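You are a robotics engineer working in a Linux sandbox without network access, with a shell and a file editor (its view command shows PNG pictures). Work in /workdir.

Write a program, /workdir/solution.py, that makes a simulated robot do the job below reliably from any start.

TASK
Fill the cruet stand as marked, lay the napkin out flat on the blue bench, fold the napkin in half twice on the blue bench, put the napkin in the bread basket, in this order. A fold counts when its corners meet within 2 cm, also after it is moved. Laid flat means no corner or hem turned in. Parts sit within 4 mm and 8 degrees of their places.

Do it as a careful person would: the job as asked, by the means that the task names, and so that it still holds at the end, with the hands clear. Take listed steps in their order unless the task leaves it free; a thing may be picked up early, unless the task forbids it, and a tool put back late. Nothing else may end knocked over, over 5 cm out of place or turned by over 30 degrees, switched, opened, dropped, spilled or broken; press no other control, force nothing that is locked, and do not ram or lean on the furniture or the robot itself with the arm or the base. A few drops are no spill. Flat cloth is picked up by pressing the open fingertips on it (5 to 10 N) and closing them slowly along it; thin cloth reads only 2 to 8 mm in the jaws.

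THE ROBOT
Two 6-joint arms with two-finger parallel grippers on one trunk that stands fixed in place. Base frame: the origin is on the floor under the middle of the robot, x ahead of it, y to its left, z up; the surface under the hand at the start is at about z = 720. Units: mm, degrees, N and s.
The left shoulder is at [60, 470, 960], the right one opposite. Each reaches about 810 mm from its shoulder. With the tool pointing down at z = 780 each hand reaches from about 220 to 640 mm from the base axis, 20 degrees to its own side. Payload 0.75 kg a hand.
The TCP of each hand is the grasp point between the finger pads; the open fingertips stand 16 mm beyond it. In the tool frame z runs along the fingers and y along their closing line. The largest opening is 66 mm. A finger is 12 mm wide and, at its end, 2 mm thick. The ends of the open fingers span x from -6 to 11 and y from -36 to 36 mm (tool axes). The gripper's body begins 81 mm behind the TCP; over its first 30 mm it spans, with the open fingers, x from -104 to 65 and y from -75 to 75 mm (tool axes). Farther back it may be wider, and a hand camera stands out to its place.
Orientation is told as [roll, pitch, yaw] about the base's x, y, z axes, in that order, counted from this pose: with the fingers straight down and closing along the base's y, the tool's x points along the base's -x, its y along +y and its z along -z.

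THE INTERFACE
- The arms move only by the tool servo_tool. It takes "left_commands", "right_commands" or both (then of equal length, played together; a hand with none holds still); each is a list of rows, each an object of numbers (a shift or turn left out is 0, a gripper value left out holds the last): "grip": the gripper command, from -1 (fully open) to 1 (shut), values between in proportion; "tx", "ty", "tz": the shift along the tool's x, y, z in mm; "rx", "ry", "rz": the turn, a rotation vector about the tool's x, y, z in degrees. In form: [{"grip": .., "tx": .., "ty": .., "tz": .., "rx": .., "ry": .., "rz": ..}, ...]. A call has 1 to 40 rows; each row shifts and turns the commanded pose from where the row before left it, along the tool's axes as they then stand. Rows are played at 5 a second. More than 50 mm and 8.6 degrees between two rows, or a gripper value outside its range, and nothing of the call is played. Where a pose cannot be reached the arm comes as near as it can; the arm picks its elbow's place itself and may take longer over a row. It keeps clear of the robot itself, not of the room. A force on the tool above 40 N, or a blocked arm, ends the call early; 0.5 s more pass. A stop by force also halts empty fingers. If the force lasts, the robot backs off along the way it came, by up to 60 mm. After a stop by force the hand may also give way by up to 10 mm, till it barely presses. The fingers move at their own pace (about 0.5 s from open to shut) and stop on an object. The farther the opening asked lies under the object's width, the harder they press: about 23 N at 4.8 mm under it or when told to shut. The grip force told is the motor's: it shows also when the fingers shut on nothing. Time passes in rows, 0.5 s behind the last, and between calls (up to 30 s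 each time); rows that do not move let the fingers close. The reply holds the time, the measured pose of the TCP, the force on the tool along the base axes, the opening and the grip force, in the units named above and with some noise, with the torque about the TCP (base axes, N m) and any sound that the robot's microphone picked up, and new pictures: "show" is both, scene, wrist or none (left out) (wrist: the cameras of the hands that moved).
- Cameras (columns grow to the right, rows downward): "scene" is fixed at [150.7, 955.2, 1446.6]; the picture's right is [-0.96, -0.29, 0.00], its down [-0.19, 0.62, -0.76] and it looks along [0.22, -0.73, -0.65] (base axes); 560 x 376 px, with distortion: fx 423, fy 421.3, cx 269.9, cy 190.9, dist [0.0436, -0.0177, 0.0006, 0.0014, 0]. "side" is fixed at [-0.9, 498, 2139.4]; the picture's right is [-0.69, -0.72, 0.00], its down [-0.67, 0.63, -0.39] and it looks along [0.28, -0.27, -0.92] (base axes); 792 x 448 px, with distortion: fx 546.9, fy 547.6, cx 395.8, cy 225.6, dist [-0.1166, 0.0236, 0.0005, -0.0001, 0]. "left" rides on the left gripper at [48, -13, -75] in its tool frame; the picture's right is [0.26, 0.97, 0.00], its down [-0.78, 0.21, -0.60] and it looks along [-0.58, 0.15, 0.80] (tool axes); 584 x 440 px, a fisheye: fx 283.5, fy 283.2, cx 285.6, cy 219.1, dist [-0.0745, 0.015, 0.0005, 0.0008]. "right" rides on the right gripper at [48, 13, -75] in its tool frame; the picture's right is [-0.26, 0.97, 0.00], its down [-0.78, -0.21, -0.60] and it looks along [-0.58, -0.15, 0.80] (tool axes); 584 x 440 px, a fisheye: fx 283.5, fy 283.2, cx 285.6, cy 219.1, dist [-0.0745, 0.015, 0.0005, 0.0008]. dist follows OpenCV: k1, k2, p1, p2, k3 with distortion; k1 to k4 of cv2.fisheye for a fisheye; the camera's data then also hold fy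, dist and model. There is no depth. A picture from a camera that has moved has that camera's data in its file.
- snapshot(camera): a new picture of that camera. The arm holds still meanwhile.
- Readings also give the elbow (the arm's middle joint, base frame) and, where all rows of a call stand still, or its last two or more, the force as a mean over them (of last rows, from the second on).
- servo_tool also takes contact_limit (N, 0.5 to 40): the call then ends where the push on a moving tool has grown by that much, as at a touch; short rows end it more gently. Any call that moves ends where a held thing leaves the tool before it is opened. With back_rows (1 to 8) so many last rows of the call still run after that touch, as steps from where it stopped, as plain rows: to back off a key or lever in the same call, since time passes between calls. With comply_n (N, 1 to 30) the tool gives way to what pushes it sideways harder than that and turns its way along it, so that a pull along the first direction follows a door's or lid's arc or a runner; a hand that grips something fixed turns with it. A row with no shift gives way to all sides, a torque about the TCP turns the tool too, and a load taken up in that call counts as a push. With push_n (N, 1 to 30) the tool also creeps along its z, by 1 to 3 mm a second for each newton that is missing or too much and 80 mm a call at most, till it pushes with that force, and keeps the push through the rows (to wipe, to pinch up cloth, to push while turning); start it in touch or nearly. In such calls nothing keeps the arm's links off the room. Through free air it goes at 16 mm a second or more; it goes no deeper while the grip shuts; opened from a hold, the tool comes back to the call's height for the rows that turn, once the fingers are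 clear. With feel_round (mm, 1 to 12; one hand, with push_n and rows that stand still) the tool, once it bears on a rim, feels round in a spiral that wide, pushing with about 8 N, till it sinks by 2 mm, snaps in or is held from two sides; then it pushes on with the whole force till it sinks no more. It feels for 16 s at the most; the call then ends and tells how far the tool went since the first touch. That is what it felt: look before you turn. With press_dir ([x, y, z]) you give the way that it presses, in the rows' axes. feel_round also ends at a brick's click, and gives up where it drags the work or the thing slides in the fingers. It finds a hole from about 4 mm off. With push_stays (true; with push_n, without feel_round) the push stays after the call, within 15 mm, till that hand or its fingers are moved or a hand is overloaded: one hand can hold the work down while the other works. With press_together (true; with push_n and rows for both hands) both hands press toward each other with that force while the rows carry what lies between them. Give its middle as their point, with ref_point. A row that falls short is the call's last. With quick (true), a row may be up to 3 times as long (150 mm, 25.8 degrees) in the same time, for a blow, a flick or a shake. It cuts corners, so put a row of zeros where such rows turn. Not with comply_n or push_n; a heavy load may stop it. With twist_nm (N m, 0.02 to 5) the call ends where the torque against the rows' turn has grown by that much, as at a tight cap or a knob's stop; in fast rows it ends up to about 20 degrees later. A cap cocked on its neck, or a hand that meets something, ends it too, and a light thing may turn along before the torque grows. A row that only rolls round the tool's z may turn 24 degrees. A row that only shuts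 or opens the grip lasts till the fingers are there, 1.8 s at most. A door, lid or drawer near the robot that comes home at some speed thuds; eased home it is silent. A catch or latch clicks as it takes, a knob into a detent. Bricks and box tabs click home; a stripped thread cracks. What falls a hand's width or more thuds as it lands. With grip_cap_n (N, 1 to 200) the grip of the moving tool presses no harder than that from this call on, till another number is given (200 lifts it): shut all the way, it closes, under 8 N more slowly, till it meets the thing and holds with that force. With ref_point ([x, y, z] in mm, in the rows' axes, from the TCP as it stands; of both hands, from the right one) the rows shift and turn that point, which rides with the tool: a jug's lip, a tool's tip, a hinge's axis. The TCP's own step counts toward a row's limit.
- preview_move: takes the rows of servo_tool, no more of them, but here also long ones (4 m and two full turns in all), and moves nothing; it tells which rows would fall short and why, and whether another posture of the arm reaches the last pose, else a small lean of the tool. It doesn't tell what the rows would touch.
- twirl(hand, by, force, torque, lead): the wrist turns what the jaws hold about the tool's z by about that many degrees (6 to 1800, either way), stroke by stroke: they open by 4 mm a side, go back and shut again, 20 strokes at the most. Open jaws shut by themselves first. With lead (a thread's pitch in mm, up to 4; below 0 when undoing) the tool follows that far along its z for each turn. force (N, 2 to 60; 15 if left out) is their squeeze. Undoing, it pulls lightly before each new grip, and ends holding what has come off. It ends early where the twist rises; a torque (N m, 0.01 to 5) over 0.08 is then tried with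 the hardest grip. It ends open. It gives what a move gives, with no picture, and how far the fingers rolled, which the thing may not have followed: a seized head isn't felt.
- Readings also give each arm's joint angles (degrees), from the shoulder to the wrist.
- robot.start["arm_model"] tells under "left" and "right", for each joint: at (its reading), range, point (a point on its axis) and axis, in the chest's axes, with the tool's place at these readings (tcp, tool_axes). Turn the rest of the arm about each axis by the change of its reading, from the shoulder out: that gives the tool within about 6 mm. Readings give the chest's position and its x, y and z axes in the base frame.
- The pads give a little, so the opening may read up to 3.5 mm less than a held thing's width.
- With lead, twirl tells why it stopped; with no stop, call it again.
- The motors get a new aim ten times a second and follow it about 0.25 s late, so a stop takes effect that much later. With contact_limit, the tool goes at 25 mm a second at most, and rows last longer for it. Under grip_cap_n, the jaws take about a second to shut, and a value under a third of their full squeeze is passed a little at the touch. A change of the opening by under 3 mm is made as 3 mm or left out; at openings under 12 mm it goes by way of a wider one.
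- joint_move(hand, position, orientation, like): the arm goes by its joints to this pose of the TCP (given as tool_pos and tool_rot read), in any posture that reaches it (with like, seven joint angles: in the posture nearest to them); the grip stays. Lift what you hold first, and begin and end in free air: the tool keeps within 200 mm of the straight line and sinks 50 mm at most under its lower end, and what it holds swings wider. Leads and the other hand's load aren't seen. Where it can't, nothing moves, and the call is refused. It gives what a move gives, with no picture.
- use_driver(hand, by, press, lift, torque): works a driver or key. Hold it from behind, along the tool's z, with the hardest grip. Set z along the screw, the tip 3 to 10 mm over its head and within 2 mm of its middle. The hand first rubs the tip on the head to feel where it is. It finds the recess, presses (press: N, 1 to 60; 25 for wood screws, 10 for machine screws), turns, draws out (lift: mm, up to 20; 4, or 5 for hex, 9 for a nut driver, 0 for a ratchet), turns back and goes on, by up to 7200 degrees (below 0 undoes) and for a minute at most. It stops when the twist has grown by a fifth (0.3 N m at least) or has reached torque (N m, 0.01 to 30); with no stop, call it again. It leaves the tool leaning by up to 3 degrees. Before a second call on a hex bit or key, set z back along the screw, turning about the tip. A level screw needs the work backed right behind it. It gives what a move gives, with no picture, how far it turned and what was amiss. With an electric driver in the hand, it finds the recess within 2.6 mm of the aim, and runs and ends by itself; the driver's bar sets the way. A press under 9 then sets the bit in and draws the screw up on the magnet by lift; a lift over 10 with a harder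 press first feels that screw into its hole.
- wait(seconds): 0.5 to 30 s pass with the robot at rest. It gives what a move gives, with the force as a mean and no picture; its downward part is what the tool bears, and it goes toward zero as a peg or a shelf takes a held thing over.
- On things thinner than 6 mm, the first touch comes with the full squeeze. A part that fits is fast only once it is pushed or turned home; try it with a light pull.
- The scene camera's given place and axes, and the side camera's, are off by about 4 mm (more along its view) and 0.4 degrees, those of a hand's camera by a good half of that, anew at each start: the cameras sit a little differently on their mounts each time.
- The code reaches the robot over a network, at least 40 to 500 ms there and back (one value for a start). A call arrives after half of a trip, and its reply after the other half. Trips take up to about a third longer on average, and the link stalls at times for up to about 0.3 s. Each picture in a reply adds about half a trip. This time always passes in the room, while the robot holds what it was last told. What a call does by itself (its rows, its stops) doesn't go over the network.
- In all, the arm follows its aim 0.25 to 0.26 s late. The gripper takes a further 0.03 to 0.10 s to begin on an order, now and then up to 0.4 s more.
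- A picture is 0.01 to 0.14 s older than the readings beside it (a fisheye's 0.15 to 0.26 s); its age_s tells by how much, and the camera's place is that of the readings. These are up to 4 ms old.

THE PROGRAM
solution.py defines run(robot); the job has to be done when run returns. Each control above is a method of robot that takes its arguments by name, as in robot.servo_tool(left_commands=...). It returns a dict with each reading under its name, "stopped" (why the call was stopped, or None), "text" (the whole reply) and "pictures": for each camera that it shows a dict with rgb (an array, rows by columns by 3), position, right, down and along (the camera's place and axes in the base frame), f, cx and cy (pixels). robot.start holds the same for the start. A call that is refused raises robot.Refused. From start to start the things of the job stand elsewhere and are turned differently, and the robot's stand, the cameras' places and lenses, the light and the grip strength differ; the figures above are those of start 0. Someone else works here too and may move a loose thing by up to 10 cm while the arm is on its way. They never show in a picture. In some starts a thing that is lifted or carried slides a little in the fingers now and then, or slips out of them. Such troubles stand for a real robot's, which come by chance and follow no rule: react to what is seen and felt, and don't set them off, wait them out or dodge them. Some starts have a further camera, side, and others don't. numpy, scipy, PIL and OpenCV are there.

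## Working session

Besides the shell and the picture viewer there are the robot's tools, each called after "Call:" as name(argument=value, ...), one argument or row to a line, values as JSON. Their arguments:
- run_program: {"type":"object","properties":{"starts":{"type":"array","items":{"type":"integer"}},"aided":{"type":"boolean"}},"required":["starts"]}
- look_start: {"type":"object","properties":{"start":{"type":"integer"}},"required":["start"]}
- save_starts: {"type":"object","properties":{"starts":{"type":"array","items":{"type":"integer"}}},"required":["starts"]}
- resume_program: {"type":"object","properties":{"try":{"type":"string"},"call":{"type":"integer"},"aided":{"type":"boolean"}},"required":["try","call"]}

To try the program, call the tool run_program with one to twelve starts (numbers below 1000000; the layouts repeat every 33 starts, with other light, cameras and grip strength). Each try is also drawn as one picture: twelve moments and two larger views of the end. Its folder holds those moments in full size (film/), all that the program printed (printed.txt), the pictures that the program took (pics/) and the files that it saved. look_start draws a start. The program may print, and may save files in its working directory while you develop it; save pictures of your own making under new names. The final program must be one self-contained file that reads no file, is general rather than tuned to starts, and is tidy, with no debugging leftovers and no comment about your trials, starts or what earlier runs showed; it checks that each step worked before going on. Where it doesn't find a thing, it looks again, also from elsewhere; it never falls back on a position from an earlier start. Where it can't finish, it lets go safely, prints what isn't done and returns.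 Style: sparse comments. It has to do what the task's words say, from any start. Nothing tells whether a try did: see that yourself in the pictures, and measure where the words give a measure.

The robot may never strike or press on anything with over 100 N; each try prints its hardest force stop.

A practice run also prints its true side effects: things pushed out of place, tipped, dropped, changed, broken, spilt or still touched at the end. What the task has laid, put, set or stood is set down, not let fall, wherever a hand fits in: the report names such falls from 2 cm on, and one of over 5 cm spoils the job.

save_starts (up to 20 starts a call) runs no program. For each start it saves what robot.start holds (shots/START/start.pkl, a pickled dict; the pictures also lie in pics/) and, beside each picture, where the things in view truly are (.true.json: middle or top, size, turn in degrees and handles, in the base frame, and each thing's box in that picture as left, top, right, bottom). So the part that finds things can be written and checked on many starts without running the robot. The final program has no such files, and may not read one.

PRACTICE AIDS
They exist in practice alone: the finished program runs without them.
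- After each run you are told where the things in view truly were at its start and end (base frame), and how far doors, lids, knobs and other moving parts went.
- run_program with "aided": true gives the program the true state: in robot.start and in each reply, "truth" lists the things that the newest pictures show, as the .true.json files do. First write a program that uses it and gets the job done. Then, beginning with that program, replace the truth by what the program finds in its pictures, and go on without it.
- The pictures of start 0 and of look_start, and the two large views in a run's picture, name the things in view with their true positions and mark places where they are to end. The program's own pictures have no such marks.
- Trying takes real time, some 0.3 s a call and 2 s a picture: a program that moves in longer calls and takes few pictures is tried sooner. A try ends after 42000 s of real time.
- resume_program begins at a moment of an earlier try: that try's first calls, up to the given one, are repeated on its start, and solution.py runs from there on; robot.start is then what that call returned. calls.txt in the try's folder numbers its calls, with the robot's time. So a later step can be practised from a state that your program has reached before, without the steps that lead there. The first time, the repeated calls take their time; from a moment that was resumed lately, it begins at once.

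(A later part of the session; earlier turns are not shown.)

```bash
cd /workdir; wc -l dev/parts/*.py dev/x_h.py dev/devkit.py
```

```text
   388 dev/parts/10_base.py
   253 dev/parts/20_stand.py
   157 dev/parts/30_room.py
   178 dev/parts/40_things.py
   160 dev/parts/50_survey.py
    83 dev/parts/52_mover.py
   309 dev/parts/55_fill.py
   165 dev/parts/60_napkin.py
   487 dev/parts/70_cloth.py
    40 dev/x_h.py
   203 dev/devkit.py
  2423 total
```

```bash
cd /workdir/dev; cat parts/10_base.py
```

```text
"""Fills the cruet stand, spreads the napkin, folds it twice and lays it in the bread basket."""
import functools
import itertools
import re

import cv2
import numpy as np
from scipy import ndimage
from scipy.optimize import least_squares
from scipy.spatial import cKDTree
from scipy.spatial.transform import Rotation

BENCH_Z = 720.0
UP = np.array([0.0, 0.0, 1.0])
SOFTNESS = np.array([0.33, 0.2, 0.15, 0.4, 0.4, 0.4])  # degrees a newton metre
TOOL_DOWN = np.diag([-1.0, 1.0, -1.0])


class Unfinished(Exception):
    pass


# ---------------------------------------------------------------- geometry

def turn(vector):
    return Rotation.from_rotvec(np.radians(vector)).as_matrix()


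def turn_of(matrix):
    return np.degrees(Rotation.from_matrix(matrix).as_rotvec())


def about_z(angle):
    c, s = np.cos(np.radians(angle)), np.sin(np.radians(angle))
    return np.array([[c, -s, 0], [s, c, 0], [0, 0, 1.0]])


def about_y(angle):
    c, s = np.cos(np.radians(angle)), np.sin(np.radians(angle))
    return np.array([[c, 0, s], [0, 1.0, 0], [-s, 0, c]])


def tool_axes(angles):
    roll, pitch, yaw = angles
    c, s = np.cos(np.radians(roll)), np.sin(np.radians(roll))
    return about_z(yaw) @ about_y(pitch) @ np.array([[1.0, 0, 0], [0, c, -s], [0, s, c]]) @ TOOL_DOWN


def tool_angles(axes):
    return Rotation.from_matrix(axes @ TOOL_DOWN).as_euler("xyz", degrees=True)


def wrap(angle):
    return (angle + 180) % 360 - 180


def norm(vector):
    return np.linalg.norm(vector, axis=-1)


def unit(vector):
    vector = np.asarray(vector, float)
    return vector / (norm(vector)[..., None] + 1e-12)


def heading(vector):
    return np.degrees(np.arctan2(vector[1], vector[0]))


def toward(angle):
    return np.array([np.cos(np.radians(angle)), np.sin(np.radians(angle))])


def at_height(points, z):
    points = np.asarray(points, float)[..., :2]
    return np.concatenate([points, np.full(points.shape[:-1] + (1,), z)], -1)


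def raised(pose, height):
    return np.asarray(pose, float) + [0, 0, height, 0, 0, 0]


# ---------------------------------------------------------------- cameras

class View:
    """A picture with its camera's pose; a hand's picture follows that arm's calibration."""

    def __init__(self, picture, arm=None):
        self.rgb = np.asarray(picture["rgb"])
        self.focal = np.array([picture["f"], picture.get("fy", picture["f"])], float)
        self.middle = np.array([picture["cx"], picture["cy"]], float)
        self.dist = np.array(picture.get("dist", np.zeros(5)), float)
        self.fisheye = picture.get("model") == "fisheye"
        axes = np.array([picture["right"], picture["down"], picture["along"]], float).T
        self.told = np.array(picture["position"], float), Rotation.from_matrix(axes).as_matrix()
        self.arm = arm
        self.position, self.axes = self.told
        if arm:
            self.joints, self.width = arm.joints.copy(), arm.width
            self.told_tool = arm.forward(self.joints)
            self.update()

    def pose_with(self, errors):
        p0, r0 = self.told_tool
        p1, r1 = self.arm.frame(self.joints, errors)
        return (p1 + r1 @ (r0.T @ (self.told[0] - p0) + errors[6:9]),
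                r1 @ turn(errors[9:12]) @ r0.T @ self.told[1])

    def update(self):
        if self.arm:
            self.position, self.axes = self.pose_with(self.arm.errors)
            self.tool = self.arm.frame(self.joints)
        return self

    def project(self, points, pose=None):
        position, axes = pose or (self.position, self.axes)
        local = (np.asarray(points, float) - position) @ axes
        xy, z, k = local[..., :2], local[..., 2:], self.dist
        if self.fisheye:
            radius = norm(xy)[..., None] + 1e-9
            angle = np.minimum(np.arctan2(radius, z), 1.6)
            s = angle ** 2
            flat = xy / radius * angle * (1 + s * (k[0] + s * (k[1] + s * (k[2] + s * k[3]))))
        else:
            xy = np.clip(xy / np.maximum(z, 1), -1.6, 1.6)
            s = np.sum(xy ** 2, -1, keepdims=True)
            flat = (xy * (1 + s * (k[0] + s * (k[1] + s * k[4])))
                    + 2 * xy.prod(-1, keepdims=True) * k[[2, 3]] + (s + 2 * xy ** 2) * k[[3, 2]])
        return flat * self.focal + self.middle

    def rays(self, pixels):
        flat = (np.asarray(pixels, float) - self.middle) / self.focal
        k, seen = self.dist, norm(flat)[..., None] + 1e-9
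        true = seen
        for _ in range(8):
            s = true ** 2
            true = seen / (1 + s * (k[0] + s * (k[1] + (s * (k[2] + s * k[3]) if self.fisheye else 0))))
        angle = true if self.fisheye else np.arctan(true)
        return np.concatenate([flat / seen * np.sin(angle), np.cos(angle)], -1) @ self.axes.T

    def on_plane(self, pixels, z):
        rays = self.rays(pixels)
        return self.position + rays * ((z - self.position[2]) / np.minimum(rays[..., 2:], -1e-3))


def sample(image, pixels, border=0):
    grid = np.asarray(pixels, np.float32)
    shape = grid.shape[:-1]
    count = int(np.prod(shape))
    flat = np.zeros((-(-count // 1024) * 1024, 2), np.float32)
    flat[:count] = grid.reshape(-1, 2)
    values = cv2.remap(image, flat.reshape(-1, 1024, 2), None, cv2.INTER_LINEAR, borderValue=(border,) * 4)
    return values.reshape((-1,) + image.shape[2:])[:count].reshape(shape + image.shape[2:])


def disc(radius):
    return cv2.getStructuringElement(cv2.MORPH_ELLIPSE, (2 * int(radius) + 1,) * 2)


class Grid:
    """A level raster: rows run along x, columns along y."""

    def __init__(self, low, high, step):
        self.low, self.step = np.array(low, float), step
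        self.shape = tuple(np.ceil((np.array(high) - self.low) / step).astype(int))
        self.points = self.point(np.stack(np.indices(self.shape), -1))

    def point(self, cell):
        return self.low + np.asarray(cell) * self.step

    def cell(self, point):
        return (np.asarray(point)[..., :2] - self.low) / self.step

    def read(self, image, points, border=0):
        return sample(image, self.cell(points)[..., ::-1], border)


# ---------------------------------------------------------------- arms

class Arm:
    """Poses are true ones, as [x, y, z, roll, pitch, yaw] with the yaw not wrapped."""

    def __init__(self, start, name):
        self.name, self.side = name, 1 if name == "left" else -1
        model, used = start["arm_model"][name], [0, 1, 3, 4, 5, 6]
        points = np.array(model["point"])[used] + start["chest position"]
        self.shoulder = points[1]
        self.upper, self.fore = norm(points[2] - points[1]), norm(points[4] - points[2])
        self.hand = norm(np.array(model["tcp"]) + start["chest position"] - points[4])
        self.crank = np.degrees(np.arccos(self.fore / self.upper))
        self.limits = np.array(model["range"])[used]
        self.errors = np.zeros(15)  # joint zeros, the camera's shift and turn on its mount, the shoulder's shift
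        self.grip = -1.0
        self.read(start)
        self.command = self.joints - self.lag(self.joints)[0]
        self.goal = self.pose()

    def read(self, reply):
        self.force = np.array(reply[self.name + "_force"], float)
        self.width = reply[self.name + "_grip_width"]
        told = np.array(reply[self.name + "_joint angles"], float)[[0, 1, 3, 4, 5, 6]]
        fine = self.inverse(np.array(reply[self.name + "_tool_pos"]),
                            tool_axes(reply[self.name + "_tool_rot"]), told)[0]
        self.joints = fine if np.abs(fine - told).max() < 0.5 else told

    def forward(self, q):
        base = about_z(-self.side * q[0])
        fore = base @ about_y(q[1] + q[2])
        axes = fore @ about_z(-self.side * q[3]) @ about_y(q[4]) @ about_z(-self.side * q[5])
        elbow = self.shoulder + self.upper * (base @ about_y(q[1] + self.crank))[:, 2]
        return elbow + self.fore * fore[:, 2] + self.hand * axes[:, 2], axes

    def inverse(self, position, axes, near):
        """Joint angles for a pose, and how many degrees the elbow is from being stretched."""
        wrist = position - self.hand * axes[:, 2] - self.shoulder
        span, azimuth = norm(wrist), heading(wrist)
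        cosine = (span ** 2 - self.upper ** 2 - self.fore ** 2) / (2 * self.upper * self.fore)
        bend = np.arccos(np.clip(cosine, -1, 1))
        lift = np.degrees(np.arctan2(norm(wrist[:2]), wrist[2])
                          - np.arctan2(self.fore * np.sin(bend), self.upper + self.fore * np.cos(bend)))
        bend = np.degrees(bend)
        rest = (about_z(azimuth) @ about_y(lift + bend)).T @ axes
        first, last = heading(rest[:, 2]), heading([-rest[2, 0], rest[2, 1]])
        middle = np.degrees(np.arccos(np.clip(rest[2, 2], -1, 1)))
        options = np.array([[-self.side * azimuth, lift - self.crank, bend + self.crank,
                             -self.side * (first + flip), middle * (1 - flip / 90), -self.side * (last + flip)]
                            for flip in (0, 180)])
        options = near + wrap(options - near)
        q = options[np.argmin(np.abs(options - near)[:, 3:].sum(1))]
        return q, bend - 10 if cosine < 1 else -10 - 100 * (cosine - 1)

    def posture(self, pose):
        """The usual joint angles for a pose, with the wrist bent downward and its roll told by the yaw."""
        roll = self.side * (pose[5] - heading(pose[:2] - self.shoulder[:2]))
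        q, spare = self.solve(pose, np.array([0, 0, 90, 0, 80, roll]))
        return q, min(spare, q[4] - 12, 100 - abs(q[3]))

    def frame(self, joints=None, errors=None):
        errors = self.errors if errors is None else errors
        position, axes = self.forward((self.joints if joints is None else joints) + errors[:6])
        return position + errors[12:], axes

    def solve(self, pose, near):
        """The readings at which the tool truly has this pose, and how many degrees the joints have to spare."""
        q, spare = self.inverse(pose[:3] - self.errors[12:], tool_axes(pose[3:]), near + self.errors[:6])
        q = q - self.errors[:6]
        return q, min(spare, (q - self.limits[:, 0]).min(), (self.limits[:, 1] - q).min(), q[2] - self.crank - 10)

    def pose(self):
        position, axes = self.frame()
        angles = tool_angles(axes)
        expected = self.side * (self.joints[5] - self.joints[0])
        angles[2] = expected + wrap(angles[2] - expected)
        return np.r_[position, angles]

    def lag(self, q):
        """How far the soft joints sag from their command, and how far friction lets them trail it."""
        sines = np.sin(np.radians([q[1] + self.crank, q[1] + q[2], q[1] + q[2] + q[4]]))
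        elbow = 3.0 * sines[1] + 0.65 * sines[2]
        shoulder = 5.4 * sines[0] + elbow
        return (np.array([0, 0.2 * shoulder, 0.12 * elbow, 0, 0, 0]),
                np.array([0.18, 0.5 + 0.11 * abs(shoulder), 0.45, 0.15, 0.25, 0.18]))

    def give(self, force):
        """How far a force on the fingers shifts and turns the tool."""
        here, axes = self.frame()
        slopes = np.array([self.frame(self.joints + step)[0] - here for step in np.eye(6)])
        there, bent = self.frame(self.joints + SOFTNESS * (slopes @ force) * 0.0573)
        return np.r_[there - here, wrap(tool_angles(bent) - tool_angles(axes))]

    def drag(self):
        """Where each joint stands in its friction band: 1 when it is being drawn upward, -1 downward."""
        sag, friction = self.lag(self.joints)
        return (self.command + sag - self.joints) / friction

    def assume(self, drag):
        sag, friction = self.lag(self.joints)
        self.command = self.joints - sag + drag * friction

    def rows(self, poses, grips):
        """Servo rows that lead through the poses; with each, its joint command and how the joints then move."""
        q, drag = self.joints, np.clip(self.drag(), -1, 1)
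        position, axes = self.forward(self.command)
        rows, states, run = [], [], np.zeros(6)
        for pose, grip in zip(poses, grips):
            step = self.solve(pose, q)[0] - q
            q, drag = q + step, np.clip(drag + step / 0.06, -1, 1)
            run = np.where(run * step > 0, run, 0) + step
            sag, friction = self.lag(q)
            aim, aim_axes = self.forward(q - sag + drag * friction)
            shift, twist = axes.T @ (aim - position), turn_of(axes.T @ aim_axes)
            shift, twist = shift * min(1, 49.5 / (norm(shift) + 1e-9)), twist * min(1, 8.5 / (norm(twist) + 1e-9))
            position, axes = position + axes @ shift, axes @ turn(twist)
            rows.append(dict(zip(("tx", "ty", "tz", "rx", "ry", "rz", "grip"), map(float, [*shift, *twist, grip]))))
            states.append((self.inverse(position, axes, q)[0], run))
        return rows, states


def grip_for(width):
    return float(np.clip(1 - width / 33.0, -1, 1))


class Rig:
    def __init__(self, robot):
        self.robot = robot
        self.left, self.right = Arm(robot.start, "left"), Arm(robot.start, "right")
        self.arms = [self.left, self.right]
        self.fixed = [name for name in ("side", "scene") if name in robot.start["pictures"]]
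        self.rested = True

    def other(self, arm):
        return self.right if arm is self.left else self.left

    def note(self, reply):
        self.reply, self.rested = reply, False
        for arm in self.arms:
            arm.read(reply)
        return reply["stopped"]

    def play(self, paths, grips=None, pressing=False, **options):
        """Plays equally long lists of poses, one a row; returns why it was stopped, or None."""
        first, count = 0, len(next(iter(paths.values())))
        grips = {arm: np.broadcast_to((grips or {}).get(arm, arm.grip), count) for arm in paths}
        while first < count:
            last = first + int(np.ceil((count - first) / np.ceil((count - first) / 40)))
            commands, states = {}, {}
            for arm, path in paths.items():
                commands[arm.name + "_commands"], states[arm] = arm.rows(path[first:last], grips[arm][first:last])
            stopped = self.note(self.robot.servo_tool(**commands, **options))
            cut = re.search(r"(?:the arm can:|stopped in) row (\d+)", self.reply["text"])
            if cut:
                last = min(last, first + max(1, int(cut[1])))
            for arm, path in paths.items():
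                (arm.command, run), arm.goal = states[arm][last - first - 1], np.array(path[last - 1])
                arm.grip = float(grips[arm][last - 1])
                if stopped or cut and norm(arm.pose()[:3] - arm.goal[:3]) > 12:
                    arm.command, arm.goal = arm.joints - arm.lag(arm.joints)[0], arm.pose()
                elif not pressing:
                    known = np.where(np.abs(run) > 1, np.sign(run), 0)
                    arm.assume(np.clip(arm.drag(), np.where(known > 0, 0.8, -1.2), np.where(known < 0, -0.8, 1.2)))
            # bunched cloth that settles in the jaws is told as lost
            if stopped and not ("left the tool" in stopped and all(1 < arm.width < 12 for arm in paths)):
                return stopped
            if any(norm(arm.goal[:3] - path[last - 1][:3]) > 60 for arm, path in paths.items()):
                return "out of reach"
            first = last
        return None

    def move(self, routes, speed=170, grips=None, **options):
        """Moves the arms together along straight lines through their waypoints."""
        routes = {arm: np.vstack([arm.goal, np.atleast_2d(route)]) for arm, route in routes.items()}
        paths = {arm: [] for arm in routes}
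        for leg in range(len(next(iter(routes.values()))) - 1):
            steps = np.array([route[leg + 1] - route[leg] for route in routes.values()])
            count = int(max(norm(steps[:, :3]).max() / (speed / 5), norm(steps[:, 3:]).max() / 7)) + 1
            for (arm, route), step in zip(routes.items(), steps):
                paths[arm] += [route[leg] + step * (k + 1) / count for k in range(count)]
        return self.play(paths, grips, **options)

    def travel(self, routes, speed=170, grips=None):
        stopped = self.move(routes, speed, grips)
        if stopped:
            raise Unfinished("an arm was stopped on its way: " + stopped)

    def settle(self, arms, within=1.0, tries=4):
        for _ in range(tries):
            off = [arm for arm in arms if norm(arm.pose()[:3] - arm.goal[:3]) > within]
            if not off:
                break
            self.play({arm: [arm.goal] for arm in off})

    def set_grip(self, grips, rows=2, **options):
        commands = {}
        for arm, grip in grips.items():
            commands[arm.name + "_commands"] = [{"grip": float(g)} for g in np.linspace(arm.grip, grip, rows + 1)[1:]]
            arm.grip = grip
        return self.note(self.robot.servo_tool(**commands, **options))

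    def wait(self, seconds):
        self.note(self.robot.wait(seconds=seconds))
        self.rested = True

    def look(self, camera):
        arm = camera if isinstance(camera, Arm) else None
        if arm and not self.rested:
            self.wait(0.5)
        name = arm.name if arm else camera
        return View(self.robot.snapshot(camera=name)["pictures"][name], arm)
```

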